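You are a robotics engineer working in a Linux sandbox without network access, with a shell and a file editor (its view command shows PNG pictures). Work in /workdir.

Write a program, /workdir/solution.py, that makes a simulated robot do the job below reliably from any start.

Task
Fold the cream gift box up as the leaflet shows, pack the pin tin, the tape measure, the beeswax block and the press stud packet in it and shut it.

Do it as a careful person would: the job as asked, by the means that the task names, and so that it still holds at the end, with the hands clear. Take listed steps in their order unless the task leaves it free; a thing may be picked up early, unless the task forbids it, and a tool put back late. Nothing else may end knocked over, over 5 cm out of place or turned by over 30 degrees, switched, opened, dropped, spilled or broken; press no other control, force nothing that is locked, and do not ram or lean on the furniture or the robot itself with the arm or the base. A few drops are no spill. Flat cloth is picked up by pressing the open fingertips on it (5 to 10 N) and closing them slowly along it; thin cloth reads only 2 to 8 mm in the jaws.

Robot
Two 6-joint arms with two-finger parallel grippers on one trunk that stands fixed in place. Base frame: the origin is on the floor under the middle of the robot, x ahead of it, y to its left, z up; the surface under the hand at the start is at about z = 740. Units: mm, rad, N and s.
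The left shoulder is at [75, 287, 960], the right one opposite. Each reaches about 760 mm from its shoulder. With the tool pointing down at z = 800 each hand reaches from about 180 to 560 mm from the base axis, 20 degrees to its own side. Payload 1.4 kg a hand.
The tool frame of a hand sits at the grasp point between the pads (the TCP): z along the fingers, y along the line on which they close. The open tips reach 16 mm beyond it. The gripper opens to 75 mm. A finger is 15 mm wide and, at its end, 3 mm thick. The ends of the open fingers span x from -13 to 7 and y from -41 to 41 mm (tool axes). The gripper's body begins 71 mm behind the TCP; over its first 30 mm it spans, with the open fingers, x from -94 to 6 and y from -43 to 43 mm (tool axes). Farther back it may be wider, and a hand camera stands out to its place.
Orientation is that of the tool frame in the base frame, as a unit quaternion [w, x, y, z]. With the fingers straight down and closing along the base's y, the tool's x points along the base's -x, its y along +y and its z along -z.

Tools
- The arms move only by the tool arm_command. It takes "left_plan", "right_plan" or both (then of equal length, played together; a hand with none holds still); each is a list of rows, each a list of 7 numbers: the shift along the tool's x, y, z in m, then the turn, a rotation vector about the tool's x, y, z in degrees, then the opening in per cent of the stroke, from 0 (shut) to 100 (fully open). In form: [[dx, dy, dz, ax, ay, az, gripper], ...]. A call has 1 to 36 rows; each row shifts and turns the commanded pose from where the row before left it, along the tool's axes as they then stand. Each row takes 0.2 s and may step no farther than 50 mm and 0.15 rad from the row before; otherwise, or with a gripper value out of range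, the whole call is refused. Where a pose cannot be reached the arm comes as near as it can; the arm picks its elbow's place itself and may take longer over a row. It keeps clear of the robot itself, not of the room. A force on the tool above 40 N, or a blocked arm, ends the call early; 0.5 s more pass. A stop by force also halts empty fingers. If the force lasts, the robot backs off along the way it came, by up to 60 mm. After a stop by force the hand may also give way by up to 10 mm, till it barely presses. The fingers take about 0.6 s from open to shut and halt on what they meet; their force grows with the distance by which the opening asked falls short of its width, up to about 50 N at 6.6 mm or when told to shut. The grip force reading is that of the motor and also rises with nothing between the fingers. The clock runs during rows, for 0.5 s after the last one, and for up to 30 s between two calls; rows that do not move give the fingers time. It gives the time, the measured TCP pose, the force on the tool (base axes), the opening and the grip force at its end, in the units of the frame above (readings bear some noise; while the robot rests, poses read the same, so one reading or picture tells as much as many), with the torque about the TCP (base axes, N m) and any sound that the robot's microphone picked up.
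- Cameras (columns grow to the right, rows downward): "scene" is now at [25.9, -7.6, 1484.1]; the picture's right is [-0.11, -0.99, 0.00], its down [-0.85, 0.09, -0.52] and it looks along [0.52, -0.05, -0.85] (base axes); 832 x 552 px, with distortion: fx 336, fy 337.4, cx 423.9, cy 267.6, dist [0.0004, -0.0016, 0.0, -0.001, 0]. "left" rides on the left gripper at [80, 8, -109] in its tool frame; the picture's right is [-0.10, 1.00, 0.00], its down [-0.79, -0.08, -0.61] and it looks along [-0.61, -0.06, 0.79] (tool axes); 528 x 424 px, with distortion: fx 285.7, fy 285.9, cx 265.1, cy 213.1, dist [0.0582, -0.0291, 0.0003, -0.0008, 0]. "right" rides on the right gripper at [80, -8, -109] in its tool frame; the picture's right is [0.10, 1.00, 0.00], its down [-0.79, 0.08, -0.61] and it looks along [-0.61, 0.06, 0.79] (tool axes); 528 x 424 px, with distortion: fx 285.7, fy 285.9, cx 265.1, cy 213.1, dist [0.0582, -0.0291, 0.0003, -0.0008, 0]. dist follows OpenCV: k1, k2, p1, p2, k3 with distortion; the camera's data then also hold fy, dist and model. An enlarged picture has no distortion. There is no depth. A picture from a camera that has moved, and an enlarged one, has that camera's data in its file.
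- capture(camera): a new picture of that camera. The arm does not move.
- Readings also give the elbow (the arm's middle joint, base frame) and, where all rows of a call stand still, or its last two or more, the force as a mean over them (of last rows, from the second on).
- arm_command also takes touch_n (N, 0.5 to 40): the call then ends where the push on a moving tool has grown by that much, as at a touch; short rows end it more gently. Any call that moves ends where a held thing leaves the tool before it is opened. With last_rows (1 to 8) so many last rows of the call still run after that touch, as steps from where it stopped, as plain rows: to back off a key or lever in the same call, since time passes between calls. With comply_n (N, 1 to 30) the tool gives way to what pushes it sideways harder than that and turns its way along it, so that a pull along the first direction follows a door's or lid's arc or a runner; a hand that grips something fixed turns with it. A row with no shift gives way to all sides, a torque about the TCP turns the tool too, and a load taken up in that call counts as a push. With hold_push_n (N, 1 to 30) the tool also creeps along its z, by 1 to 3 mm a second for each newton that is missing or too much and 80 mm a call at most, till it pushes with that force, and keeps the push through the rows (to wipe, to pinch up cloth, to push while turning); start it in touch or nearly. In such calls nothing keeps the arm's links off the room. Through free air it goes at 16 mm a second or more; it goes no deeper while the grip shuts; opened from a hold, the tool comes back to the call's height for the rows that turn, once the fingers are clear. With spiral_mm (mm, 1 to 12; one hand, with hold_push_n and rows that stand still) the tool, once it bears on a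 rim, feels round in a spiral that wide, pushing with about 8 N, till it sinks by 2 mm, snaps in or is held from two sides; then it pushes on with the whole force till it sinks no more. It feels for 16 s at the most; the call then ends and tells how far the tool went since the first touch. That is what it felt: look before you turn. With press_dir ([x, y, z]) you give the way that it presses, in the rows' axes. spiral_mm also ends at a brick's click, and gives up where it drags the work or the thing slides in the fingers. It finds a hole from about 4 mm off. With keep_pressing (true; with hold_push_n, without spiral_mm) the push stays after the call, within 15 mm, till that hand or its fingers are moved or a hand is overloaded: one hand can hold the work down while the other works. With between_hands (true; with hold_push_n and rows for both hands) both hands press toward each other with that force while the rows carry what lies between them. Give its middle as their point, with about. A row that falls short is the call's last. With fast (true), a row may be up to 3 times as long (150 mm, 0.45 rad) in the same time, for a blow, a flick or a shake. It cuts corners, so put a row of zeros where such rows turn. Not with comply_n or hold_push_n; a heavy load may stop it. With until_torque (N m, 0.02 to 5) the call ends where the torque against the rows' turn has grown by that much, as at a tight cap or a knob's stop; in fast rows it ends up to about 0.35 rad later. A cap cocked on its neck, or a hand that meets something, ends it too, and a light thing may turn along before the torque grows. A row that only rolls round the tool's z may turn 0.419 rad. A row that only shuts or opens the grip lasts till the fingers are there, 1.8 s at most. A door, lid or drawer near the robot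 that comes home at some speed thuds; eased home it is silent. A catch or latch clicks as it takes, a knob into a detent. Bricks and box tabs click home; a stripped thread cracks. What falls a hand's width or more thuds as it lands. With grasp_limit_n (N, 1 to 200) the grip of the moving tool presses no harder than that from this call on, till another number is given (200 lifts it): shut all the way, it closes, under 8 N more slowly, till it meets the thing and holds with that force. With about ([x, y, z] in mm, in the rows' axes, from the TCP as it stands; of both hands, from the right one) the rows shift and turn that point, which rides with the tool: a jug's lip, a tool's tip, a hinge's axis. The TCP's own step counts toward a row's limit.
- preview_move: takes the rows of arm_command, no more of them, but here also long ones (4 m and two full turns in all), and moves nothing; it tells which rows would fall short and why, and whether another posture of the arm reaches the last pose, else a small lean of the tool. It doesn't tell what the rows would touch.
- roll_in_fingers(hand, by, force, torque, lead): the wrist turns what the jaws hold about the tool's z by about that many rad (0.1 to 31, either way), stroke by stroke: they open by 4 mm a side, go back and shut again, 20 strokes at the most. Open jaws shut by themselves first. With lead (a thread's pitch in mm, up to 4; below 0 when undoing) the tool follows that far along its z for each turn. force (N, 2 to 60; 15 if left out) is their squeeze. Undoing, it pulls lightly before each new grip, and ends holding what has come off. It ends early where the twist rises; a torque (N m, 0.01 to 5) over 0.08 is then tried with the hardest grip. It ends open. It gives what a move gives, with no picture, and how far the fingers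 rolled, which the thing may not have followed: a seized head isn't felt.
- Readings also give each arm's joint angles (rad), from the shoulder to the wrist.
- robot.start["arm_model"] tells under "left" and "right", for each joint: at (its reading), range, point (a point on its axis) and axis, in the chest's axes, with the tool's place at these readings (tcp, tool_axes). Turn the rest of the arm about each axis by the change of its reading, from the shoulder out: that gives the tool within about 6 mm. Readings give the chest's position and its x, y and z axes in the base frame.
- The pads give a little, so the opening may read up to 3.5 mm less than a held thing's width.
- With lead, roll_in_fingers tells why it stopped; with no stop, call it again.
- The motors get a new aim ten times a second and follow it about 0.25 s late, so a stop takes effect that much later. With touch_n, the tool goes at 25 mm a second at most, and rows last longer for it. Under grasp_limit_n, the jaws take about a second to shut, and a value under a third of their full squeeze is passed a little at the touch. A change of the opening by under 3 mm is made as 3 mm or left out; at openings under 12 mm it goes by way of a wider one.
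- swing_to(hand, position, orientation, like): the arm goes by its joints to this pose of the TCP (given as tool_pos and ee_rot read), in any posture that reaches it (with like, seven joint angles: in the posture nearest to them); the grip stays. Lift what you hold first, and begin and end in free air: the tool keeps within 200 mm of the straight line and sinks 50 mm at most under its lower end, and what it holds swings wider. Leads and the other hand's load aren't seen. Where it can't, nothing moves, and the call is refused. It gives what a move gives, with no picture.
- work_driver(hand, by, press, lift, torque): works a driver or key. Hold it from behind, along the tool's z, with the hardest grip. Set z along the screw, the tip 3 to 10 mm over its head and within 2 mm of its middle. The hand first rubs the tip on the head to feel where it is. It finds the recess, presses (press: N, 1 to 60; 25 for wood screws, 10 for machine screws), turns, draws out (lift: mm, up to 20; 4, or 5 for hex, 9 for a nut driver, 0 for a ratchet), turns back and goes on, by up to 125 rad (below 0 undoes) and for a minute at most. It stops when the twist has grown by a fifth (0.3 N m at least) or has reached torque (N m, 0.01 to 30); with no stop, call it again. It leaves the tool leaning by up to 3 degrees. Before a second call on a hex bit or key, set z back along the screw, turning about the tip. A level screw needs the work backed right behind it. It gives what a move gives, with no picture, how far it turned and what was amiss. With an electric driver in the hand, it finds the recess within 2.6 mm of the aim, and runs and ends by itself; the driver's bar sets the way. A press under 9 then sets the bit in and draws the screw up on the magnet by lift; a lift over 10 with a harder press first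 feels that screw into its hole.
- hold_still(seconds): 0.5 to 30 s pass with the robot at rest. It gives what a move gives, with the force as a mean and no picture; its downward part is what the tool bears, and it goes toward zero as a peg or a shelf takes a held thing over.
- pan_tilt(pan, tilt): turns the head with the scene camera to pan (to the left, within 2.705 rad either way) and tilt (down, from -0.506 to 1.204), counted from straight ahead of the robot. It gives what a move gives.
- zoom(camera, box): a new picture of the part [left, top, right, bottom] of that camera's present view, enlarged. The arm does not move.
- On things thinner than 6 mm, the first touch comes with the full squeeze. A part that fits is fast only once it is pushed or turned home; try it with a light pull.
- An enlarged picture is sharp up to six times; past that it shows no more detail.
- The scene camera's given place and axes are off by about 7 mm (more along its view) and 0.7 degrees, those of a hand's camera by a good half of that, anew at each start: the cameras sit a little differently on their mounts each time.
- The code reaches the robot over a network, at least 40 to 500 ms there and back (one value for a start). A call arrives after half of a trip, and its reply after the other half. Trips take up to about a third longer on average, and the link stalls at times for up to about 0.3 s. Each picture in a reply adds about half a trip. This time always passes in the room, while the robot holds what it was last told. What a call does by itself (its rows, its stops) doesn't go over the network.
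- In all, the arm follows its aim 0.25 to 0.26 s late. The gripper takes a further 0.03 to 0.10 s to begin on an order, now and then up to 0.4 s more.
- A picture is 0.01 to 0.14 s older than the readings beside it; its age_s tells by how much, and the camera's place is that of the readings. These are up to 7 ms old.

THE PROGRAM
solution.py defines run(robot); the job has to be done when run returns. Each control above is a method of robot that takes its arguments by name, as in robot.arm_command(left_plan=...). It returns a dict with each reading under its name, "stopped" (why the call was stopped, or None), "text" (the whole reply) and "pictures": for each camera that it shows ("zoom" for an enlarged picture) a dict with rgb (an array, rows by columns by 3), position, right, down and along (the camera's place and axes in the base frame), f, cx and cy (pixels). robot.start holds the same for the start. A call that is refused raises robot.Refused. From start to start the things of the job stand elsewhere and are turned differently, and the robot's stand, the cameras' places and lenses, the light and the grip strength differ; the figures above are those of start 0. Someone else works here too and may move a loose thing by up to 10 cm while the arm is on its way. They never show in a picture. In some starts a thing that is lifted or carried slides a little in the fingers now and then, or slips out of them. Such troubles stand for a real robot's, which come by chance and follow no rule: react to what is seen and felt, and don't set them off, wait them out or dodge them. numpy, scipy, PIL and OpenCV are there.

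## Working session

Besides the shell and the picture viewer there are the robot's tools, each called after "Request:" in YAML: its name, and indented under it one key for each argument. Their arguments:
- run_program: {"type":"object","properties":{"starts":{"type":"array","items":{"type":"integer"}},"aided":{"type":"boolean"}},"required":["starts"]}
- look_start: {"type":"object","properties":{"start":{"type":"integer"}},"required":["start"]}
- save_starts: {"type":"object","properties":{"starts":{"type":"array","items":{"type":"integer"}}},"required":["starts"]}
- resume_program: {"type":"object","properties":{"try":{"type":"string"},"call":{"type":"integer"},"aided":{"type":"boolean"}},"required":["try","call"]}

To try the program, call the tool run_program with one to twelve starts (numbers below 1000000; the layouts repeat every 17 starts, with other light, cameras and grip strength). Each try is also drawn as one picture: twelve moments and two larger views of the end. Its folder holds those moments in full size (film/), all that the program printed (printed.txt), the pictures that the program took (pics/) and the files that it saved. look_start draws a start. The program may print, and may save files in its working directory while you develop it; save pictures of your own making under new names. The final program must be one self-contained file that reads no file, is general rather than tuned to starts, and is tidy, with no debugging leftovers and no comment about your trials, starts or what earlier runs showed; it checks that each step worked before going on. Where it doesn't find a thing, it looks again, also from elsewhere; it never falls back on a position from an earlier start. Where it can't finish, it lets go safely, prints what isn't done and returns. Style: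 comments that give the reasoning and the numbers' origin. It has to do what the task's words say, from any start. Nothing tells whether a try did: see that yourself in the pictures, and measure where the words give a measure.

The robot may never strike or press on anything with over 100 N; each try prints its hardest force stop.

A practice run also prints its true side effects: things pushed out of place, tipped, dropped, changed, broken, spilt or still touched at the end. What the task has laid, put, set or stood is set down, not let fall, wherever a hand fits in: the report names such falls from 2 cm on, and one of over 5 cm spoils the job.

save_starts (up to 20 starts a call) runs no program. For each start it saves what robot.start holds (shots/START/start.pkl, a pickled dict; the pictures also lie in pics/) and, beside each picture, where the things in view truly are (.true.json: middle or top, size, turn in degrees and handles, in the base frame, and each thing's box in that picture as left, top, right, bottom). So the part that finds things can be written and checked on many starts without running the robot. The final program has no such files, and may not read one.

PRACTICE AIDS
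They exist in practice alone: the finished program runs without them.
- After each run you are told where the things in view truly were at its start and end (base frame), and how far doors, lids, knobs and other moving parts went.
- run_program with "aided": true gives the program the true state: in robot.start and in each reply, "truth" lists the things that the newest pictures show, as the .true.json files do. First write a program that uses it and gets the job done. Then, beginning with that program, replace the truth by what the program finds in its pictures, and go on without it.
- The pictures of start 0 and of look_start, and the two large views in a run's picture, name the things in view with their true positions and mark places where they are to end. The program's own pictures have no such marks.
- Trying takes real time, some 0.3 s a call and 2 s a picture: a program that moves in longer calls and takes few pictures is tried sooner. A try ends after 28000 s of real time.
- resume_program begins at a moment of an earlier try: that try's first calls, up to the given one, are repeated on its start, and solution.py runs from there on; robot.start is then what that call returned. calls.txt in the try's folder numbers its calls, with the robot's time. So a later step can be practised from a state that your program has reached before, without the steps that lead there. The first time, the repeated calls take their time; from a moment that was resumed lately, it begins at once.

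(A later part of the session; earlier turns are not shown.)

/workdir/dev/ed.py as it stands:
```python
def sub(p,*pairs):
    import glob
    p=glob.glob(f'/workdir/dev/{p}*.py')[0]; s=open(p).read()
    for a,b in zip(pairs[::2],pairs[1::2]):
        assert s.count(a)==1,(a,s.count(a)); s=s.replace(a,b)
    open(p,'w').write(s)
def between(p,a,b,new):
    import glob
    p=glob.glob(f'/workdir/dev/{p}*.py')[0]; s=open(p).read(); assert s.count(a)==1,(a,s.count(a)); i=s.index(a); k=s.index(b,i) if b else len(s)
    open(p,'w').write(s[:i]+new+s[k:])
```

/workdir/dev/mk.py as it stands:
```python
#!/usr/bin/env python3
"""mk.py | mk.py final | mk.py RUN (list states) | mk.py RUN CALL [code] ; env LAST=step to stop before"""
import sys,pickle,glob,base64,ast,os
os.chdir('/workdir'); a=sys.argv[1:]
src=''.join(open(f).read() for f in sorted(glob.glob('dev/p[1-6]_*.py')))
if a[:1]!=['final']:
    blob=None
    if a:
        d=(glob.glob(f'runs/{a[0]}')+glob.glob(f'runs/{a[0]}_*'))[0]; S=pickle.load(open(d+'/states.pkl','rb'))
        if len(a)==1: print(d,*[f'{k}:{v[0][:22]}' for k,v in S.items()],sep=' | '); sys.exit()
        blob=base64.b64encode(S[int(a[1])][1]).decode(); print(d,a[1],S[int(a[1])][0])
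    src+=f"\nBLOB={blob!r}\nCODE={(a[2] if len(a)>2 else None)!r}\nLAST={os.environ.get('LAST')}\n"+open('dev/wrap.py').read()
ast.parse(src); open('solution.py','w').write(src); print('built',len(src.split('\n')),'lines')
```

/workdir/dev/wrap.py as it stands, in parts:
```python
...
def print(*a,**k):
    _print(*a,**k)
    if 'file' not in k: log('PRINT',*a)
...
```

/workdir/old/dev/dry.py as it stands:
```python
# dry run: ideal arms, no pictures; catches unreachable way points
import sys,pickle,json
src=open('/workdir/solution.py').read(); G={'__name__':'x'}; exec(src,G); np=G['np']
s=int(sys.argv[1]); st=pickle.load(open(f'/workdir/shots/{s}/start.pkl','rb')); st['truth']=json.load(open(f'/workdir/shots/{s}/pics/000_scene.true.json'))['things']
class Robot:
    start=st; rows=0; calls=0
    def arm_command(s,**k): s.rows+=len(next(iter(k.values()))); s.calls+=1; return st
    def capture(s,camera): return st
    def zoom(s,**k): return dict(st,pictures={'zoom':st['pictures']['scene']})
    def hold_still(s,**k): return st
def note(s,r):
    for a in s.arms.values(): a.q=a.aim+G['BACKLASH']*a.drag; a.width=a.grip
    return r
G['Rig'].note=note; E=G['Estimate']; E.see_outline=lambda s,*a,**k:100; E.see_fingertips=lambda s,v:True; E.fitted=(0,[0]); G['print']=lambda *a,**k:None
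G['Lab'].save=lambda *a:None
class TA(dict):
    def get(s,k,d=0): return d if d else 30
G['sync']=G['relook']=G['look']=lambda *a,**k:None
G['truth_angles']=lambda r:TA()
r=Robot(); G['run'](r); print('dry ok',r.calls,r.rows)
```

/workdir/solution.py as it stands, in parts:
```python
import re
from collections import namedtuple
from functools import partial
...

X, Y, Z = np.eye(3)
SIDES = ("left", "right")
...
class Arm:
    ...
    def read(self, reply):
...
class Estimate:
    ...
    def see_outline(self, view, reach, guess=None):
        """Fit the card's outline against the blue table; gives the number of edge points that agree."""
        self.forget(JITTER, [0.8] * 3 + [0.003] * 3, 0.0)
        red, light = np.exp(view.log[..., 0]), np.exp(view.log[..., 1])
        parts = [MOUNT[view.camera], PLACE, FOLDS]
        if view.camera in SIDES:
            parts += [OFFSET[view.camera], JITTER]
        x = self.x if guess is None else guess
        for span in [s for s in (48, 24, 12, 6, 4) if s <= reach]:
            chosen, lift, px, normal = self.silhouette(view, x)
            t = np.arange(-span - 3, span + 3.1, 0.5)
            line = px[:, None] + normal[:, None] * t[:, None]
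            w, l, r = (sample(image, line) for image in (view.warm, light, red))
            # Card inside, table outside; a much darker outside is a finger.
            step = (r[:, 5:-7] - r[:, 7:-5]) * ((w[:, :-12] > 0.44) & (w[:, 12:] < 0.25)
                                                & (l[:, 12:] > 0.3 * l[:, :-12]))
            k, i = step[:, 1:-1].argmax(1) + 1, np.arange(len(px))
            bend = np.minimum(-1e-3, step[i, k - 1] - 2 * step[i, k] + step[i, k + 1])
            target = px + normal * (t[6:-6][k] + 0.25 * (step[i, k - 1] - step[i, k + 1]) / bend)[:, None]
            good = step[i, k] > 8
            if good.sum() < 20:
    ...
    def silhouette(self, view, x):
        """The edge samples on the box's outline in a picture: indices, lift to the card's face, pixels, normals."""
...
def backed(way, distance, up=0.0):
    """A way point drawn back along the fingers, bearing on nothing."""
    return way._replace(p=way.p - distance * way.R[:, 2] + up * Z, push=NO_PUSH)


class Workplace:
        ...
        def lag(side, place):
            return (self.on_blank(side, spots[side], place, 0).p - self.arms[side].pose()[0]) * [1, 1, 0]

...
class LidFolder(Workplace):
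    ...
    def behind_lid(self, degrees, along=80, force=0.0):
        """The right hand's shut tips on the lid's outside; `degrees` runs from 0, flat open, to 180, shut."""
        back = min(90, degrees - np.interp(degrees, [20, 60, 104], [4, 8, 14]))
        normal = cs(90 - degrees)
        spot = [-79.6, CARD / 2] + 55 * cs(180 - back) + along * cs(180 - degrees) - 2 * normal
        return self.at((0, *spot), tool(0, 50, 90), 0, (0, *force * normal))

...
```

```bash
cd /workdir; sed -n '/^def finger_apex/,$p' dev/p2_model.py; sed -n '/def inner_face/,/def roll_inner_wall/p' dev/p5_fold.py; python3 dev/mk.py final; python3 -m pyflakes solution.py 2>&1 | head; awk 'length>120' solution.py | wc -l; grep -n "^# ---" -B3 solution.py | head -60
```

```text
def finger_apex(bright, guess):
    """The topmost point of the dark finger near a pixel, or None where the background is dark too."""
    x0, y0 = int(guess[0]) - 30, int(guess[1]) - 30
    patch = bright[y0:y0 + 75, x0:x0 + 61]
    dark = (patch < np.percentile(patch[55:], 10) * 1.5 + 12).astype(np.uint8)
    labels = cv2.connectedComponents(dark)[1]
    if not dark[-3:].any():
        return None
    ys, xs = np.nonzero(labels == np.bincount(labels[-3:][dark[-3:] > 0]).argmax())
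    top = ys.min()
    ends = xs[ys < top + 4]
    if not 4 <= top <= 60 or np.ptp(ends) > 12 or not 2 <= ends.mean() <= 58:
        return None
    middle = round(ends.mean())
    column = patch[top - 4:top + 6, middle - 1:middle + 2].mean(1)
    high, low = column[0], column[-2:].mean()
    if high < 1.6 * low:
        return None
    return np.array([x0 + ends.mean(), y0 + top - 4.5 + np.clip((column - low) / (high - low), 0, 1).sum()])

    def inner_face(self, front, top, along):
        """The v and z of a spot on the inner wall's underside, and the way to push it; `top` is its two creases."""
        R, t = self.frame("inner", {"front": front, "rim": top / 2, "inner": top / 2})
        return ((R @ [0, 139.4 + along, -CARD / 2] + t - self.origin) @ self.axes)[1:], (R[:, 2] @ self.axes)[1:]

    def start_front_wall(self):
        """Raise the front wall once, so that it stays half up and leaves room for the fingers behind it."""
        self.hold("right", (-15, -45), tool(10, 28, 70))
        for _ in range(6):
            self.doubt(["front"], 15)
            self.scoop("left", 0, 192.5)
            faces = {a: self.inner_face(a, a / 10, 25) for a in (15, 25, 35, 45, 55, 65, 72, 80)}
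            self.go("left", *[self.front_way(*spot, 50, 60, 1, normal * (0.0225 * a + 0.2))
                              for a, (spot, normal) in faces.items()], speed=8)
            self.go("left", *[self.front_way(*faces[a][0], 50, 60, 1) for a in (72, 55, 35)],
                    self.front_way(200, 40, 50, 60, 1), self.front_way(200, 110, 45, 60, 1), speed=15)
            self.expect("front", 30, 14)
            self.park("left")
            self.look()
            if self.angle("front") > 22:
                return
        raise Trouble("the front wall does not come up")

    def roll_inner_wall(self):
built 1897 lines
python3.13: No module named pyflakes
1
56-    return rot(np.cross(heading(yaw if toward is None else toward), Z), lean) @ rot(Z, yaw) @ DOWN
57-
58-
59:# ---------------------------------------------------------------- arms
--
310-                raise Trouble(f"the {arm.side} hand is held up by something")
311-
312-
313:# ---------------------------------------------------------------- the box
--
403-    return met
404-
405-
406:# ---------------------------------------------------------------- the things to pack
--
426-    return np.maximum(np.abs(c * dx + s * dy) - item.size[0] / 2, np.abs(c * dy - s * dx) - item.size[1] / 2)
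427-
428-
429:# ---------------------------------------------------------------- pictures
--
752-        return None
753-    return np.array([x0 + ends.mean(), y0 + top - 4.5 + np.clip((column - low) / (high - low), 0, 1).sum()])
754-
755:# ---------------------------------------------------------------- moving and looking
--
1012-            self.look()
1013-        raise Trouble("the flat box does not follow the fingers")
1014-
1015:# ---------------------------------------------------------------- the things to pack
--
1218-
1219-
1220-
1221:# ---------------------------------------------------------------- folding the tray
--
1576-        self.look()
1577-
1578-
1579:# ---------------------------------------------------------------- the lid
--
1836-
1837-
1838-
1839:# ---------------------------------------------------------------- the job
```

```bash
cd /workdir && python3 - <<'E'
exec(open('dev/ed.py').read())
sub('p1','''import re
from collections''','''"""Fold the cream gift box as its leaflet shows, pack the four sewing things in it and shut it.

The box is modelled as stiff panels joined by creases. One filter holds the box's place, its creases' angles and
the robot's own errors, and is fed with the card's outline in the pictures; every fold is judged by a look at it,
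and made again if it has not held. Card springs back, so each crease is bent well past the angle that it is to keep.

The arms are soft and have no force sensor. Way points therefore carry the force that the fingertips are to exert,
which becomes a lead of the command through the joints' stiffness, and a contact is told by how far the tips lag.

Units: mm, N, s, and degrees unless rad is stated. The box's sizes are measured on the flat blank; stiffness,
friction, spring-back and tints are measured properties of this robot and this card.
"""
import re
from collections''')
sub('p2','''            chosen, lift, px, normal = self.silhouette(view, x)
''','''            chosen, lift, px, normal = self.silhouette(view, x)
            if len(px) < 20:
                return 0
''')
sub('p4','''# ---------------------------------------------------------------- the things to pack''','''# ---------------------------------------------------------------- carrying the things''')
s=open('dev/mk.py').read().replace("src=''.join(open(f).read() for f in","src='\\n\\n'.join(open(f).read().strip('\\n')+'\\n' for f in"); open('dev/mk.py','w').write(s)
E
python3 dev/mk.py final; awk 'length>120{print NR": "$0}' solution.py; python3 - <<'E'
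import ast,re,collections
s=open('/workdir/solution.py').read(); t=ast.parse(s)
words=collections.Counter(re.findall(r'[A-Za-z_]\w*',s))
for n in ast.walk(t):
    if isinstance(n,(ast.FunctionDef,ast.ClassDef)) and words[n.name]<2: print('unused',n.name)
    if isinstance(n,ast.FunctionDef):
        st={x.id for x in ast.walk(n) if isinstance(x,ast.Name) and isinstance(x.ctx,ast.Store)}|{a.arg for a in n.args.args}
        ld={x.id for x in ast.walk(n) if isinstance(x,ast.Name) and isinstance(x.ctx,ast.Load)}
        if st-ld-{'_','self'}: print(n.name,st-ld-{'_','self'})
for n in t.body:
    if isinstance(n,ast.Assign):
        for x in ast.walk(n.targets[0]):
            if isinstance(x,ast.Name) and words[x.id]<2: print('unused',x.id)
E
python3 dev/dry.py 380 12 18 2>&1 | tail
```

```text
built 1911 lines
1769:             beneath = [backed(self.behind_lid(opened, along), 0, up) for along, up in ((175, 55), (175, -25), (135, -20))]
unused run
unused X
dry 226 2061
14 raise_lid hands=27(wrist-finger)@1670 rslab=39(cam)@1668 rlim=6(j4)@1664
15 bend rlim=4(j6)@1715
```

```bash
cd /workdir && python3 - <<'E'
exec(open('dev/ed.py').read())
sub('p1','X, Y, Z = np.eye(3)','Y, Z = np.eye(3)[1:]')
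sub('p5','''            beneath = [backed(self.behind_lid(opened, along), 0, up) for along, up in ((175, 55), (175, -25), (135, -20))]
''','''            beneath = [backed(self.behind_lid(opened, along), 0, up)
                       for along, up in ((175, 55), (175, -25), (135, -20))]
''')
E
python3 dev/mk.py final; python3 -c "
import solution; print('ok')"; python3 dev/dry.py 380 2>&1 | tail -14; rm -rf __pycache__; cp solution.py dev/final_a.txt
```

```text
built 1912 lines
ok
    try: f()
         ~^^
  File "sol", line 1843, in shut_lid
  File "sol", line 1785, in swing_lid
Trouble: the lid does not come over
shut the lid
dry 242 2186
6 scoop rslab=30(cam)@1308
6 lift_wall rtab=4(body)@1348 rslab=20(cam)@1343 rlim=8(j4)@1348
6 push_wall hands=39(body-finger)@1404
7 push_wall hands=36(finger-body)@1404
11 fold_ear hands=46(finger-body)@1478
14 raise_lid hands=27(wrist-finger)@1670 rslab=39(cam)@1668 rlim=6(j4)@1664
15 bend rlim=4(j6)@1715
```

Request:
run_program:
  starts: [1700,1701,1703,1707,1709,1711,1712,1713,1714,1715,1716,1704]

```text
start 1700: the program ran to its end; ended at 1173 s after 563 calls; force stops 0; side effects: none; picture: runs/077_start1700/film.png
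truly, at the start (base frame, mm): cream gift box middle [353.0, -239.0, 741.0], turned 156.0 degrees; pin tin middle [259.0, 216.0, 749.0], turned -103.0 degrees; cream gift box inside top [352.0, -240.0, 742.0], turned 156.0 degrees; tape measure middle [350.0, 31.0, 750.0], turned 169.0 degrees; beeswax block middle [366.0, 111.0, 749.0], turned 59.0 degrees; press stud packet middle [510.0, 11.0, 749.0], turned 54.0 degrees; cream gift box right side middle [240.0, -188.0, 741.0], turned to -0.0 degrees (shut 90.0, open 0.0); cream gift box front wall middle [397.0, -141.0, 741.0], turned to -0.0 degrees (shut 90.0, open 0.0); cream gift box back wall middle [309.0, -336.0, 741.0], turned to -0.0 degrees (shut 90.0, open 0.0); cream gift box wall top middle [410.0, -114.0, 741.0], turned to -0.0 degrees (shut 90.0, open 0.0); cream gift box right front ear middle [285.0, -91.0, 741.0], turned to -0.0 degrees (shut 90.0, open 0.0); cream gift box right back ear middle [197.0, -285.0, 741.0], turned to 0.0 degrees (shut 90.0, open 0.0); cream gift box left side middle [465.0, -290.0, 741.0], turned to -0.0 degrees (shut 90.0, open 0.0); cream gift box inner wall middle [422.0, -87.0, 741.0], turned to -0.0 degrees (shut 90.0, open 0.0); cream gift box left front ear middle [509.0, -193.0, 741.0], turned to -0.0 degrees (shut 90.0, open 0.0); cream gift box left back ear middle [421.0, -387.0, 741.0], turned to 0.0 degrees (shut 90.0, open 0.0)
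truly, at the end (base frame, mm): cream gift box middle [362.0, -69.0, 741.0], turned 173.0 degrees; pin tin middle [259.0, 216.0, 749.0], turned -103.0 degrees; cream gift box inside top [361.0, -71.0, 742.0], turned 173.0 degrees; tape measure middle [453.0, 180.0, 750.0], turned -162.0 degrees; beeswax block middle [359.0, 167.0, 749.0], turned 67.0 degrees; press stud packet middle [543.0, 223.0, 749.0], turned 82.0 degrees; cream gift box lid flap middle [324.0, -359.0, 830.0], turned to -9.4 degrees (shut 90.0, open 0.0); cream gift box lid middle [336.0, -267.0, 794.0], turned to -1.4 degrees (shut 90.0, open 0.0); cream gift box right lid wing middle [245.0, -250.0, 815.0], turned to 89.8 degrees (shut 90.0, open 0.0); cream gift box left lid wing middle [428.0, -274.0, 815.0], turned to 89.9 degrees (shut 90.0, open 0.0); cream gift box back wall middle [348.0, -173.0, 753.0], turned to 24.6 degrees (shut 90.0, open 0.0); cream gift box right back ear middle [286.0, -134.0, 768.0], turned to 96.2 degrees (shut 90.0, open 0.0); cream gift box left back ear middle [418.0, -153.0, 768.0], turned to 93.4 degrees (shut 90.0, open 0.0); cream gift box wall top middle [372.0, 8.0, 796.0], turned to 86.4 degrees (shut 90.0, open 0.0); cream gift box front wall middle [372.0, 10.0, 769.0], turned to 89.5 degrees (shut 90.0, open 0.0); cream gift box inner wall middle [371.0, 5.0, 769.0], turned to 92.9 degrees (shut 90.0, open 0.0)
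truly, parts that move: cream gift box right side turns from 90 (shut) to 0 (open) degrees: -0 at the start, -0 to 158.5 on the way, 90.8 at the end; cream gift box front wall turns from 90 (shut) to 0 (open) degrees: -0 at the start, -4.5 to 90.6 on the way, 89.5 at the end; cream gift box back wall turns from 90 (shut) to 0 (open) degrees: -0 at the start, -3 to 90.5 on the way, 24.6 at the end; cream gift box wall top turns from 90 (shut) to 0 (open) degrees: -0 at the start, -0 to 102.4 on the way, 86.4 at the end; cream gift box right front ear turns from 90 (shut) to 0 (open) degrees: -0 at the start, -62.8 to 162.9 on the way, 89.6 at the end; cream gift box right back ear turns from 90 (shut) to 0 (open) degrees: 0 at the start, -62.7 to 163.8 on the way, 96.2 at the end; cream gift box left side turns from 90 (shut) to 0 (open) degrees: -0 at the start, -0 to 150 on the way, 90.4 at the end; cream gift box inner wall turns from 90 (shut) to 0 (open) degrees: -0 at the start, -0 to 107.8 on the way, 92.9 at the end
Trying to fold in the lid's flap: right hand out of reach, approached as far as the arm can: row 3 (row 3: the arm would meet the robot's body; short by 9.0 mm and 0.0 rad)
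Trying to fold in the lid's flap: right hand out of reach, approached as far as the arm can: row 2 (row 2: the arm would meet the robot's body; short by 4.0 mm and 0.0 rad)
Trying to fold in the lid's flap: right hand out of reach, approached as far as the arm can: row 3 (row 3: the arm would meet the robot's body; short by 10.0 mm and 0.0 rad)
Not done: fold in the lid's flap; let go of the tray; pack the four things; shut the lid

start 1701: the program ran to its end; ended at 1461 s after 635 calls; force stops 1, the hardest at 40 N; side effects: none; picture: runs/077_start1701/film.png
truly, at the start (base frame, mm): cream gift box middle [390.0, -72.0, 741.0], turned -171.0 degrees; pin tin middle [363.0, 257.0, 749.0], turned -130.0 degrees; cream gift box inside top [390.0, -73.0, 742.0], turned -171.0 degrees; tape measure middle [277.0, 201.0, 750.0], turned 71.0 degrees; beeswax block middle [636.0, 234.0, 749.0], turned 78.0 degrees; press stud packet middle [453.0, 190.0, 749.0], turned 133.0 degrees; cream gift box right front ear middle [251.0, 14.0, 741.0], turned to -0.0 degrees (shut 90.0, open 0.0); cream gift box right side middle [268.0, -91.0, 741.0], turned to 0.0 degrees (shut 90.0, open 0.0); cream gift box front wall middle [373.0, 34.0, 741.0], turned to -0.0 degrees (shut 90.0, open 0.0); cream gift box inner wall middle [364.0, 93.0, 741.0], turned to -0.0 degrees (shut 90.0, open 0.0); cream gift box wall top middle [368.0, 64.0, 741.0], turned to -0.0 degrees (shut 90.0, open 0.0); cream gift box right back ear middle [285.0, -196.0, 741.0], turned to 0.0 degrees (shut 90.0, open 0.0); cream gift box back wall middle [407.0, -177.0, 741.0], turned to -0.0 degrees (shut 90.0, open 0.0); cream gift box left front ear middle [495.0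, 53.0, 741.0], turned to -0.0 degrees (shut 90.0, open 0.0); cream gift box left side middle [512.0, -52.0, 741.0], turned to 0.0 degrees (shut 90.0, open 0.0); cream gift box right lid wing middle [311.0, -301.0, 741.0], turned to 0.0 degrees (shut 90.0, open 0.0)
truly, at the end (base frame, mm): tape measure middle [321.0, -38.0, 752.0], turned 19.0 degrees; press stud packet middle [391.0, -114.0, 751.0], turned 82.0 degrees; cream gift box back wall middle [344.0, -151.0, 769.0], turned to 87.9 degrees (shut 90.0, open 0.0); cream gift box left back ear middle [411.0, -157.0, 768.0], turned to 89.7 degrees (shut 90.0, open 0.0); cream gift box wall top middle [365.0, 5.0, 796.0], turned to 87.3 degrees (shut 90.0, open 0.0); cream gift box front wall middle [365.0, 8.0, 769.0], turned to 89.5 degrees (shut 90.0, open 0.0); cream gift box inner wall middle [365.0, 2.0, 769.0], turned to 92.0 degrees (shut 90.0, open 0.0); cream gift box lid flap middle [364.0, -1.0, 766.0], turned to 85.5 degrees (shut 90.0, open 0.0); cream gift box lid middle [354.0, -77.0, 793.0], turned to 94.4 degrees (shut 90.0, open 0.0)
truly, parts that move: cream gift box right front ear turns from 90 (shut) to 0 (open) degrees: -0 at the start, -60.1 to 162.6 on the way, 89.6 at the end; cream gift box right side turns from 90 (shut) to 0 (open) degrees: 0 at the start, 0 to 157.7 on the way, 90.7 at the end; cream gift box front wall turns from 90 (shut) to 0 (open) degrees: -0 at the start, -4.3 to 90.6 on the way, 89.5 at the end; cream gift box inner wall turns from 90 (shut) to 0 (open) degrees: -0 at the start, -0 to 106.6 on the way, 92 at the end; cream gift box wall top turns from 90 (shut) to 0 (open) degrees: -0 at the start, -0 to 102.8 on the way, 87.3 at the end; cream gift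 box right back ear turns from 90 (shut) to 0 (open) degrees: 0 at the start, -60.1 to 158.6 on the way, 89.6 at the end; cream gift box back wall turns from 90 (shut) to 0 (open) degrees: -0 at the start, -3.2 to 90.5 on the way, 87.9 at the end; cream gift box left front ear turns from 90 (shut) to 0 (open) degrees: -0 at the start, -26.9 to 165.1 on the way, 89.6 at the end
Trying to fold up the far side wall: stopped in row 2 (right hand): the force on the tool passed its limit at 40 N (the readings are from after the stop); the commanded pose is now the measured one
The box is folded, packed and shut.

start 1703: the program ran to its end; ended at 1265 s after 625 calls; force stops 0; side effects: none; picture: runs/077_start1703/film.png
truly, at the start (base frame, mm): cream gift box middle [480.0, -363.0, 741.0], turned 164.0 degrees; pin tin middle [583.0, -53.0, 749.0], turned -148.0 degrees; cream gift box inside top [479.0, -365.0, 742.0], turned 164.0 degrees; tape measure middle [390.0, -37.0, 750.0], turned -142.0 degrees; beeswax block middle [491.0, 38.0, 749.0], turned -112.0 degrees; press stud packet middle [460.0, 127.0, 749.0], turned -161.0 degrees; cream gift box right side middle [361.0, -329.0, 741.0], turned to 0.0 degrees (shut 90.0, open 0.0); cream gift box right front ear middle [391.0, -227.0, 741.0], turned to -0.0 degrees (shut 90.0, open 0.0); cream gift box right back ear middle [332.0, -432.0, 741.0], turned to 0.0 degrees (shut 90.0, open 0.0); cream gift box front wall middle [509.0, -260.0, 741.0], turned to -0.0 degrees (shut 90.0, open 0.0); cream gift box wall top middle [517.0, -232.0, 741.0], turned to -0.0 degrees (shut 90.0, open 0.0); cream gift box inner wall middle [526.0, -203.0, 741.0], turned to -0.0 degrees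 (shut 90.0, open 0.0); cream gift box back wall middle [450.0, -466.0, 741.0], turned to -0.0 degrees (shut 90.0, open 0.0); cream gift box right lid wing middle [311.0, -538.0, 741.0], turned to 0.0 degrees (shut 90.0, open 0.0); cream gift box lid middle [422.0, -566.0, 741.0], turned to 0.0 degrees (shut 90.0, open 0.0); cream gift box left side middle [599.0, -397.0, 741.0], turned to 0.0 degrees (shut 90.0, open 0.0)
truly, at the end (base frame, mm): cream gift box middle [362.0, -70.0, 741.0], turned 172.0 degrees; pin tin middle [559.0, 90.0, 749.0], turned -139.0 degrees; cream gift box inside top [362.0, -71.0, 742.0], turned 172.0 degrees; tape measure middle [364.0, 168.0, 750.0], turned -120.0 degrees; beeswax block middle [540.0, 187.0, 749.0], turned -104.0 degrees; press stud packet middle [458.0, 204.0, 749.0], turned 168.0 degrees; cream gift box lid flap middle [319.0, -366.0, 810.0], turned to -10.8 degrees (shut 90.0, open 0.0); cream gift box lid middle [332.0, -272.0, 782.0], turned to 1.9 degrees (shut 90.0, open 0.0); cream gift box left lid wing middle [424.0, -282.0, 804.0], turned to 90.4 degrees (shut 90.0, open 0.0); cream gift box right lid wing middle [241.0, -255.0, 804.0], turned to 88.5 degrees (shut 90.0, open 0.0); cream gift box back wall middle [347.0, -175.0, 749.0], turned to 17.2 degrees (shut 90.0, open 0.0); cream gift box left back ear middle [417.0, -152.0, 768.0], turned to 97.1 degrees (shut 90.0, open 0.0); cream gift box right back ear middle [286.0, -133.0, 768.0], turned to 96.9 degrees (shut 90.0, open 0.0); cream gift box wall top middle [373.0, 7.0, 796.0], turned to 87.5 degrees (shut 90.0, open 0.0); cream gift box front wall middle [374.0, 9.0, 769.0], turned to 89.5 degrees (shut 90.0, open 0.0); cream gift box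 inner wall middle [373.0, 4.0, 769.0], turned to 91.7 degrees (shut 90.0, open 0.0)
truly, parts that move: cream gift box right side turns from 90 (shut) to 0 (open) degrees: 0 at the start, -1.9 to 165.3 on the way, 90.7 at the end; cream gift box right front ear turns from 90 (shut) to 0 (open) degrees: -0 at the start, -82 to 161.2 on the way, 89.6 at the end; cream gift box right back ear turns from 90 (shut) to 0 (open) degrees: 0 at the start, -82 to 164.1 on the way, 96.9 at the end; cream gift box front wall turns from 90 (shut) to 0 (open) degrees: -0 at the start, -4.3 to 90.6 on the way, 89.5 at the end; cream gift box wall top turns from 90 (shut) to 0 (open) degrees: -0 at the start, -0 to 102.3 on the way, 87.5 at the end; cream gift box inner wall turns from 90 (shut) to 0 (open) degrees: -0 at the start, -0 to 106.7 on the way, 91.7 at the end; cream gift box back wall turns from 90 (shut) to 0 (open) degrees: -0 at the start, -7.9 to 90.6 on the way, 17.2 at the end; cream gift box right lid wing turns from 90 (shut) to 0 (open) degrees: 0 at the start, -1 to 155.5 on the way, 88.5 at the end
Trying to fold in the lid's flap: the right arm would pass a joint's end at [ 284. -406.  817.]
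Trying to fold in the lid's flap: the right arm would pass a joint's end at [ 284. -405.  817.]
Trying to fold in the lid's flap: the right arm would pass a joint's end at [ 285. -406.  817.]
Not done: fold in the lid's flap; let go of the tray; pack the four things; shut the lid

start 1707: the program ran to its end; ended at 1403 s after 718 calls; force stops 1, the hardest at 40 N; side effects: none; picture: runs/077_start1707/film.png
truly, at the start (base frame, mm): cream gift box middle [467.0, -157.0, 741.0], turned -171.0 degrees; pin tin middle [629.0, 119.0, 749.0], turned 33.0 degrees; cream gift box inside top [467.0, -158.0, 742.0], turned -171.0 degrees; tape measure middle [406.0, 159.0, 750.0], turned 128.0 degrees; beeswax block middle [521.0, 103.0, 749.0], turned 46.0 degrees; press stud packet middle [519.0, 200.0, 749.0], turned 127.0 degrees; cream gift box right front ear middle [329.0, -71.0, 741.0], turned to -0.0 degrees (shut 90.0, open 0.0); cream gift box right side middle [345.0, -176.0, 741.0], turned to 0.0 degrees (shut 90.0, open 0.0); cream gift box inner wall middle [441.0, 8.0, 741.0], turned to -0.0 degrees (shut 90.0, open 0.0); cream gift box wall top middle [446.0, -21.0, 741.0], turned to -0.0 degrees (shut 90.0, open 0.0); cream gift box front wall middle [450.0, -51.0, 741.0], turned to -0.0 degrees (shut 90.0, open 0.0); cream gift box right back ear middle [362.0, -281.0, 741.0], turned to 0.0 degrees (shut 90.0, open 0.0); cream gift box back wall middle [484.0, -263.0, 741.0], turned to -0.0 degrees (shut 90.0, open 0.0); cream gift box left front ear middle [572.0, -32.0, 741.0], turned to -0.0 degrees (shut 90.0, open 0.0); cream gift box right lid wing middle [388.0, -387.0, 741.0], turned to 0.0 degrees (shut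 90.0, open 0.0); cream gift box left side middle [589.0, -138.0, 741.0], turned to 0.0 degrees (shut 90.0, open 0.0)
truly, at the end (base frame, mm): cream gift box middle [354.0, -70.0, 741.0], turned 171.0 degrees; pin tin middle [399.0, -44.0, 751.0], turned -50.0 degrees; tape measure middle [322.0, -35.0, 752.0], turned 42.0 degrees; press stud packet middle [389.0, -112.0, 751.0], turned 82.0 degrees; cream gift box back wall middle [342.0, -149.0, 769.0], turned to 87.9 degrees (shut 90.0, open 0.0); cream gift box wall top middle [365.0, 7.0, 796.0], turned to 88.3 degrees (shut 90.0, open 0.0); cream gift box front wall middle [366.0, 9.0, 769.0], turned to 89.5 degrees (shut 90.0, open 0.0); cream gift box inner wall middle [365.0, 4.0, 769.0], turned to 90.9 degrees (shut 90.0, open 0.0); cream gift box lid flap middle [364.0, 1.0, 766.0], turned to 85.5 degrees (shut 90.0, open 0.0)
truly, parts that move: cream gift box right front ear turns from 90 (shut) to 0 (open) degrees: -0 at the start, -34.5 to 163.1 on the way, 89.6 at the end; cream gift box right side turns from 90 (shut) to 0 (open) degrees: 0 at the start, -5 to 151.5 on the way, 90.7 at the end; cream gift box inner wall turns from 90 (shut) to 0 (open) degrees: -0 at the start, -0 to 103.4 on the way, 90.9 at the end; cream gift box wall top turns from 90 (shut) to 0 (open) degrees: -0 at the start, -0 to 103 on the way, 88.3 at the end; cream gift box front wall turns from 90 (shut) to 0 (open) degrees: -0 at the start, -4.7 to 90.6 on the way, 89.5 at the end; cream gift box right back ear turns from 90 (shut) to 0 (open) degrees: 0 at the start, -35.6 to 160.4 on the way, 89.6 at the end; cream gift box back wall turns from 90 (shut) to 0 (open) degrees: -0 at the start, -2.8 to 90.5 on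 the way, 87.9 at the end; cream gift box left front ear turns from 90 (shut) to 0 (open) degrees: -0 at the start, -29.9 to 165 on the way, 89.6 at the end
Trying to fold up the far side wall: stopped in row 2 (right hand): the force on the tool passed its limit at 40 N (the readings are from after the stop); the commanded pose is now the measured one
The box is folded, packed and shut.

start 1709: the program ran to its end; ended at 1149 s after 545 calls; force stops 0; side effects: none; picture: runs/077_start1709/film.png
truly, at the start (base frame, mm): cream gift box middle [302.0, -260.0, 741.0], turned -165.0 degrees; pin tin middle [296.0, 147.0, 749.0], turned 36.0 degrees; cream gift box inside top [302.0, -262.0, 742.0], turned -165.0 degrees; tape measure middle [318.0, 39.0, 750.0], turned -122.0 degrees; beeswax block middle [437.0, -2.0, 749.0], turned 118.0 degrees; press stud packet middle [450.0, 81.0, 749.0], turned -1.0 degrees; cream gift box front wall middle [274.0, -157.0, 741.0], turned to -0.0 degrees (shut 90.0, open 0.0); cream gift box left side middle [421.0, -229.0, 741.0], turned to 0.0 degrees (shut 90.0, open 0.0); cream gift box wall top middle [267.0, -128.0, 741.0], turned to -0.0 degrees (shut 90.0, open 0.0); cream gift box left front ear middle [394.0, -126.0, 741.0], turned to -0.0 degrees (shut 90.0, open 0.0); cream gift box inner wall middle [260.0, -99.0, 741.0], turned to -0.0 degrees (shut 90.0, open 0.0); cream gift box back wall middle [329.0, -364.0, 741.0], turned to -0.0 degrees (shut 90.0, open 0.0); cream gift box right side middle [182.0, -292.0, 741.0], turned to 0.0 degrees (shut 90.0, open 0.0); cream gift box left back ear middle [448.0, -332.0, 741.0], turned to 0.0 degrees (shut 90.0, open 0.0); cream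 gift box right back ear middle [209.0, -395.0, 741.0], turned to 0.0 degrees (shut 90.0, open 0.0); cream gift box lid middle [355.0, -464.0, 741.0], turned to 0.0 degrees (shut 90.0, open 0.0)
truly, at the end (base frame, mm): cream gift box middle [362.0, -73.0, 741.0], turned 172.0 degrees; pin tin middle [296.0, 147.0, 749.0], turned 36.0 degrees; cream gift box inside top [362.0, -75.0, 742.0], turned 172.0 degrees; tape measure middle [400.0, 174.0, 750.0], turned -96.0 degrees; beeswax block middle [523.0, 147.0, 749.0], turned 162.0 degrees; press stud packet middle [489.0, 228.0, 749.0], turned -8.0 degrees; cream gift box lid flap middle [322.0, -361.0, 834.0], turned to -9.3 degrees (shut 90.0, open 0.0); cream gift box lid middle [335.0, -270.0, 795.0], turned to 1.7 degrees (shut 90.0, open 0.0); cream gift box right lid wing middle [243.0, -252.0, 816.0], turned to 89.1 degrees (shut 90.0, open 0.0); cream gift box left lid wing middle [427.0, -277.0, 816.0], turned to 90.7 degrees (shut 90.0, open 0.0); cream gift box back wall middle [347.0, -177.0, 752.0], turned to 23.5 degrees (shut 90.0, open 0.0); cream gift box right back ear middle [286.0, -140.0, 768.0], turned to 92.0 degrees (shut 90.0, open 0.0); cream gift box left back ear middle [418.0, -156.0, 768.0], turned to 95.1 degrees (shut 90.0, open 0.0); cream gift box wall top middle [373.0, 3.0, 796.0], turned to 87.3 degrees (shut 90.0, open 0.0); cream gift box front wall middle [373.0, 6.0, 769.0], turned to 89.5 degrees (shut 90.0, open 0.0); cream gift box inner wall middle [372.0, 1.0, 769.0], turned to 91.9 degrees (shut 90.0, open 0.0)
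truly, parts that move: cream gift box front wall turns from 90 (shut) to 0 (open) degrees: -0 at the start, -4.7 to 90.6 on the way, 89.5 at the end; cream gift box left side turns from 90 (shut) to 0 (open) degrees: 0 at the start, 0 to 150.4 on the way, 90.5 at the end; cream gift box wall top turns from 90 (shut) to 0 (open) degrees: -0 at the start, -0 to 102.7 on the way, 87.3 at the end; cream gift box left front ear turns from 90 (shut) to 0 (open) degrees: -0 at the start, -33.4 to 163.9 on the way, 89.6 at the end; cream gift box inner wall turns from 90 (shut) to 0 (open) degrees: -0 at the start, -0 to 107 on the way, 91.9 at the end; cream gift box back wall turns from 90 (shut) to 0 (open) degrees: -0 at the start, -3.4 to 90.5 on the way, 23.5 at the end; cream gift box right side turns from 90 (shut) to 0 (open) degrees: 0 at the start, 0 to 158 on the way, 91.3 at the end; cream gift box left back ear turns from 90 (shut) to 0 (open) degrees: 0 at the start, -28.7 to 161.5 on the way, 95.1 at the end
Trying to fold in the lid's flap: right hand out of reach, approached as far as the arm can: row 3 (row 3: the arm would meet the robot's body; short by 10.0 mm and 0.0 rad)
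Trying to fold in the lid's flap: right hand out of reach, approached as far as the arm can: row 2 (row 2: the arm would meet the robot's body; short by 4.0 mm and 0.0 rad)
Trying to fold in the lid's flap: right hand out of reach, approached as far as the arm can: row 3 (row 3: the arm would meet the robot's body; short by 11.0 mm and 0.0 rad)
Not done: fold in the lid's flap; let go of the tray; pack the four things; shut the lid

start 1711: the program ran to its end; ended at 1245 s after 621 calls; force stops 0; side effects: none; picture: runs/077_start1711/film.png
truly, at the start (base frame, mm): cream gift box middle [472.0, -11.0, 741.0], turned -164.0 degrees; pin tin middle [345.0, 363.0, 749.0], turned -165.0 degrees; cream gift box inside top [472.0, -12.0, 742.0], turned -164.0 degrees; tape measure middle [533.0, 329.0, 750.0], turned -32.0 degrees; beeswax block middle [611.0, 355.0, 749.0], turned 113.0 degrees; press stud packet middle [615.0, 272.0, 749.0], turned -83.0 degrees; cream gift box right front ear middle [323.0, 57.0, 741.0], turned to -0.0 degrees (shut 90.0, open 0.0); cream gift box right side middle [353.0, -45.0, 741.0], turned to 0.0 degrees (shut 90.0, open 0.0); cream gift box right back ear middle [383.0, -148.0, 741.0], turned to 0.0 degrees (shut 90.0, open 0.0); cream gift box front wall middle [442.0, 92.0, 741.0], turned to -0.0 degrees (shut 90.0, open 0.0); cream gift box wall top middle [433.0, 121.0, 741.0], turned to -0.0 degrees (shut 90.0, open 0.0); cream gift box inner wall middle [425.0, 149.0, 741.0], turned to -0.0 degrees (shut 90.0, open 0.0); cream gift box back wall middle [502.0, -114.0, 741.0], turned to -0.0 degrees (shut 90.0, open 0.0); cream gift box right lid wing middle [423.0, -249.0, 741.0],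 turned to 0.0 degrees (shut 90.0, open 0.0); cream gift box left front ear middle [560.0, 126.0, 741.0], turned to -0.0 degrees (shut 90.0, open 0.0); cream gift box left side middle [590.0, 24.0, 741.0], turned to 0.0 degrees (shut 90.0, open 0.0)
truly, at the end (base frame, mm): cream gift box middle [364.0, -80.0, 741.0], turned 173.0 degrees; pin tin middle [409.0, -52.0, 751.0], turned 98.0 degrees; cream gift box inside top [363.0, -81.0, 742.0], turned 173.0 degrees; tape measure middle [329.0, -48.0, 752.0], turned -129.0 degrees; beeswax block middle [322.0, -109.0, 751.0], turned -8.0 degrees; press stud packet middle [398.0, -117.0, 751.0], turned 174.0 degrees; cream gift box back wall middle [353.0, -160.0, 769.0], turned to 87.9 degrees (shut 90.0, open 0.0); cream gift box left back ear middle [420.0, -165.0, 768.0], turned to 89.6 degrees (shut 90.0, open 0.0); cream gift box wall top middle [374.0, -3.0, 796.0], turned to 89.8 degrees (shut 90.0, open 0.0); cream gift box front wall middle [374.0, 0.0, 769.0], turned to 89.5 degrees (shut 90.0, open 0.0); cream gift box inner wall middle [373.0, -6.0, 769.0], turned to 89.5 degrees (shut 90.0, open 0.0); cream gift box lid middle [363.0, -85.0, 793.0], turned to 94.4 degrees (shut 90.0, open 0.0); cream gift box lid flap middle [373.0, -9.0, 766.0], turned to 85.5 degrees (shut 90.0, open 0.0)
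truly, parts that move: cream gift box right front ear turns from 90 (shut) to 0 (open) degrees: -0 at the start, -72 to 160.6 on the way, 89.6 at the end; cream gift box right side turns from 90 (shut) to 0 (open) degrees: 0 at the start, -0.2 to 161.1 on the way, 90.3 at the end; cream gift box right back ear turns from 90 (shut) to 0 (open) degrees: 0 at the start, -71.9 to 156.5 on the way, 89.5 at the end; cream gift box front wall turns from 90 (shut) to 0 (open) degrees: -0 at the start, -4.5 to 90.6 on the way, 89.5 at the end; cream gift box wall top turns from 90 (shut) to 0 (open) degrees: -0 at the start, -0 to 102.7 on the way, 89.8 at the end; cream gift box inner wall turns from 90 (shut) to 0 (open) degrees: -0 at the start, -0 to 97.6 on the way, 89.5 at the end; cream gift box back wall turns from 90 (shut) to 0 (open) degrees: -0 at the start, -3.7 to 90.5 on the way, 87.9 at the end; cream gift box right lid wing turns from 90 (shut) to 0 (open) degrees: 0 at the start, -0.3 to 160.1 on the way, 90 at the end
Trying to fold in the lid's flap: right hand out of reach, approached as far as the arm can: row 4 (row 4: the arm would meet the robot's body; short by 8.0 mm and 0.0 rad)
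The box is folded, packed and shut.

start 1712: the program ran to its end; ended at 1334 s after 676 calls; force stops 0; side effects: none; picture: runs/077_start1712/film.png
truly, at the start (base frame, mm): cream gift box middle [444.0, -202.0, 741.0], turned -177.0 degrees; pin tin middle [348.0, 62.0, 749.0], turned 178.0 degrees; cream gift box inside top [444.0, -203.0, 742.0], turned -177.0 degrees; tape measure middle [510.0, 22.0, 750.0], turned 82.0 degrees; beeswax block middle [268.0, 118.0, 749.0], turned -98.0 degrees; press stud packet middle [431.0, 98.0, 749.0], turned -67.0 degrees; cream gift box right front ear middle [315.0, -101.0, 741.0], turned to -0.0 degrees (shut 90.0, open 0.0); cream gift box right side middle [320.0, -208.0, 741.0], turned to 0.0 degrees (shut 90.0, open 0.0); cream gift box front wall middle [438.0, -95.0, 741.0], turned to -0.0 degrees (shut 90.0, open 0.0); cream gift box wall top middle [437.0, -65.0, 741.0], turned to -0.0 degrees (shut 90.0, open 0.0); cream gift box inner wall middle [436.0, -36.0, 741.0], turned to -0.0 degrees (shut 90.0, open 0.0); cream gift box right back ear middle [326.0, -314.0, 741.0], turned to 0.0 degrees (shut 90.0, open 0.0); cream gift box back wall middle [449.0, -309.0, 741.0], turned to -0.0 degrees (shut 90.0, open 0.0); cream gift box left front ear middle [562.0, -89.0, 741.0], turned to -0.0 degrees (shut 90.0, open 0.0); cream gift box left side middle [567.0, -196.0, 741.0], turned to 0.0 degrees (shut 90.0, open 0.0); cream gift box right lid wing middle [340.0, -422.0, 741.0], turned to 0.0 degrees (shut 90.0, open 0.0)
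truly, at the end (base frame, mm): tape measure middle [330.0, -29.0, 752.0], turned 12.0 degrees; cream gift box back wall middle [356.0, -141.0, 769.0], turned to 87.9 degrees (shut 90.0, open 0.0); cream gift box wall top middle [374.0, 16.0, 796.0], turned to 86.4 degrees (shut 90.0, open 0.0); cream gift box front wall middle [375.0, 18.0, 769.0], turned to 89.5 degrees (shut 90.0, open 0.0); cream gift box inner wall middle [374.0, 13.0, 769.0], turned to 92.8 degrees (shut 90.0, open 0.0); cream gift box lid flap middle [374.0, 9.0, 766.0], turned to 85.5 degrees (shut 90.0, open 0.0); cream gift box lid middle [365.0, -67.0, 793.0], turned to 94.4 degrees (shut 90.0, open 0.0)
truly, parts that move: cream gift box right front ear turns from 90 (shut) to 0 (open) degrees: -0 at the start, -59.2 to 164.7 on the way, 89.6 at the end; cream gift box right side turns from 90 (shut) to 0 (open) degrees: 0 at the start, 0 to 157.5 on the way, 90.2 at the end; cream gift box front wall turns from 90 (shut) to 0 (open) degrees: -0 at the start, -5.3 to 91.1 on the way, 89.5 at the end; cream gift box wall top turns from 90 (shut) to 0 (open) degrees: -0 at the start, -0 to 101 on the way, 86.4 at the end; cream gift box inner wall turns from 90 (shut) to 0 (open) degrees: -0 at the start, -0 to 107 on the way, 92.8 at the end; cream gift box right back ear turns from 90 (shut) to 0 (open) degrees: 0 at the start, -59.1 to 160.7 on the way, 89.5 at the end; cream gift box back wall turns from 90 (shut) to 0 (open) degrees: -0 at the start, -3.9 to 90.5 on the way, 87.9 at the end; cream gift box left front ear turns from 90 (shut) to 0 (open) degrees: -0 at the start, -23.3 to 162.7 on the way, 89.6 at the end
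The box is folded, packed and shut.

start 1713: the program ran to its end; ended at 245 s after 142 calls; force stops 0; side effects: none; picture: runs/077_start1713/film.png
truly, at the start (base frame, mm): cream gift box middle [393.0, -185.0, 741.0], turned 171.0 degrees; pin tin middle [352.0, 210.0, 749.0], turned 10.0 degrees; cream gift box inside top [393.0, -187.0, 742.0], turned 171.0 degrees; tape measure middle [271.0, 197.0, 750.0], turned -109.0 degrees; beeswax block middle [340.0, 76.0, 749.0], turned 177.0 degrees; press stud packet middle [488.0, 65.0, 749.0], turned 63.0 degrees; cream gift box right side middle [271.0, -166.0, 741.0], turned to 0.0 degrees (shut 90.0, open 0.0); cream gift box right front ear middle [288.0, -61.0, 741.0], turned to -0.0 degrees (shut 90.0, open 0.0); cream gift box front wall middle [410.0, -80.0, 741.0], turned to -0.0 degrees (shut 90.0, open 0.0); cream gift box wall top middle [415.0, -50.0, 741.0], turned to -0.0 degrees (shut 90.0, open 0.0); cream gift box right back ear middle [255.0, -272.0, 741.0], turned to 0.0 degrees (shut 90.0, open 0.0); cream gift box inner wall middle [419.0, -21.0, 741.0], turned to -0.0 degrees (shut 90.0, open 0.0); cream gift box back wall middle [377.0, -291.0, 741.0], turned to -0.0 degrees (shut 90.0, open 0.0); cream gift box left side middle [516.0, -205.0, 741.0], turned to 0.0 degrees (shut 90.0, open 0.0); cream gift box left front ear middle [532.0, -99.0, 741.0], turned to -0.0 degrees (shut 90.0, open 0.0); cream gift box right lid wing middle [248.0, -380.0, 741.0], turned to 0.0 degrees (shut 90.0, open 0.0)
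truly, at the end (base frame, mm): cream gift box middle [413.0, -138.0, 741.0], turned -178.0 degrees; pin tin middle [352.0, 210.0, 749.0], turned 10.0 degrees; cream gift box inside top [413.0, -139.0, 742.0], turned -178.0 degrees; tape measure middle [271.0, 197.0, 750.0], turned -109.0 degrees; beeswax block middle [447.0, 187.0, 749.0], turned 163.0 degrees; press stud packet middle [541.0, 214.0, 749.0], turned 80.0 degrees; cream gift box lid flap middle [422.0, -448.0, 741.0], turned to 0.3 degrees (shut 90.0, open 0.0); cream gift box right lid wing middle [305.0, -355.0, 741.0], turned to 0.2 degrees (shut 90.0, open 0.0); cream gift box lid middle [419.0, -348.0, 741.0], turned to 0.0 degrees (shut 90.0, open 0.0); cream gift box right back ear middle [293.0, -248.0, 741.0], turned to 0.0 degrees (shut 90.0, open 0.0); cream gift box left lid wing middle [533.0, -349.0, 741.0], turned to 0.2 degrees (shut 90.0, open 0.0); cream gift box back wall middle [416.0, -245.0, 741.0], turned to -0.0 degrees (shut 90.0, open 0.0); cream gift box left back ear middle [539.0, -240.0, 741.0], turned to 0.1 degrees (shut 90.0, open 0.0); cream gift box right side middle [289.0, -141.0, 741.0], turned to 0.0 degrees (shut 90.0, open 0.0); cream gift box inner wall middle [408.0, 29.0, 741.0], turned to 0.1 degrees (shut 90.0, open 0.0)
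truly, parts that move: cream gift box right side turns from 90 (shut) to 0 (open) degrees: 0 at the start, 0 to 0 on the way, 0 at the end; cream gift box right front ear turns from 90 (shut) to 0 (open) degrees: -0 at the start, -0 to -0 on the way, 0 at the end; cream gift box front wall turns from 90 (shut) to 0 (open) degrees: -0 at the start, -0 to -0 on the way, -0 at the end; cream gift box wall top turns from 90 (shut) to 0 (open) degrees: -0 at the start, -0.1 to 0.1 on the way, -0.1 at the end; cream gift box right back ear turns from 90 (shut) to 0 (open) degrees: 0 at the start, 0 to 0 on the way, 0 at the end; cream gift box inner wall turns from 90 (shut) to 0 (open) degrees: -0 at the start, -0 to 0.1 on the way, 0.1 at the end; cream gift box back wall turns from 90 (shut) to 0 (open) degrees: -0 at the start, -0 to -0 on the way, -0 at the end; cream gift box left side turns from 90 (shut) to 0 (open) degrees: 0 at the start, 0 to 0 on the way, 0 at the end
Trying to slide the box there: the right hand is held up by something
Trying to slide the box there: the right hand is held up by something
Trying to slide the box there: the right hand is held up by something
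Not done: slide the box there; calibrate the arms there; fold up the near side wall; fold up the far side wall; fold in the near back ear; fold in the far back ear; fold in the near front ear; fold in the far front ear; fold up the front wall; roll the inner wall over and lock its tabs; fold up the back wall with the lid; fold in the lid's near wing; fold in the lid's far wing; fold in the lid's flap; let go of the tray; pack the four things; shut the lid

start 1714: the program ran to its end; ended at 1155 s after 585 calls; force stops 0; side effects: none; picture: runs/077_start1714/film.png
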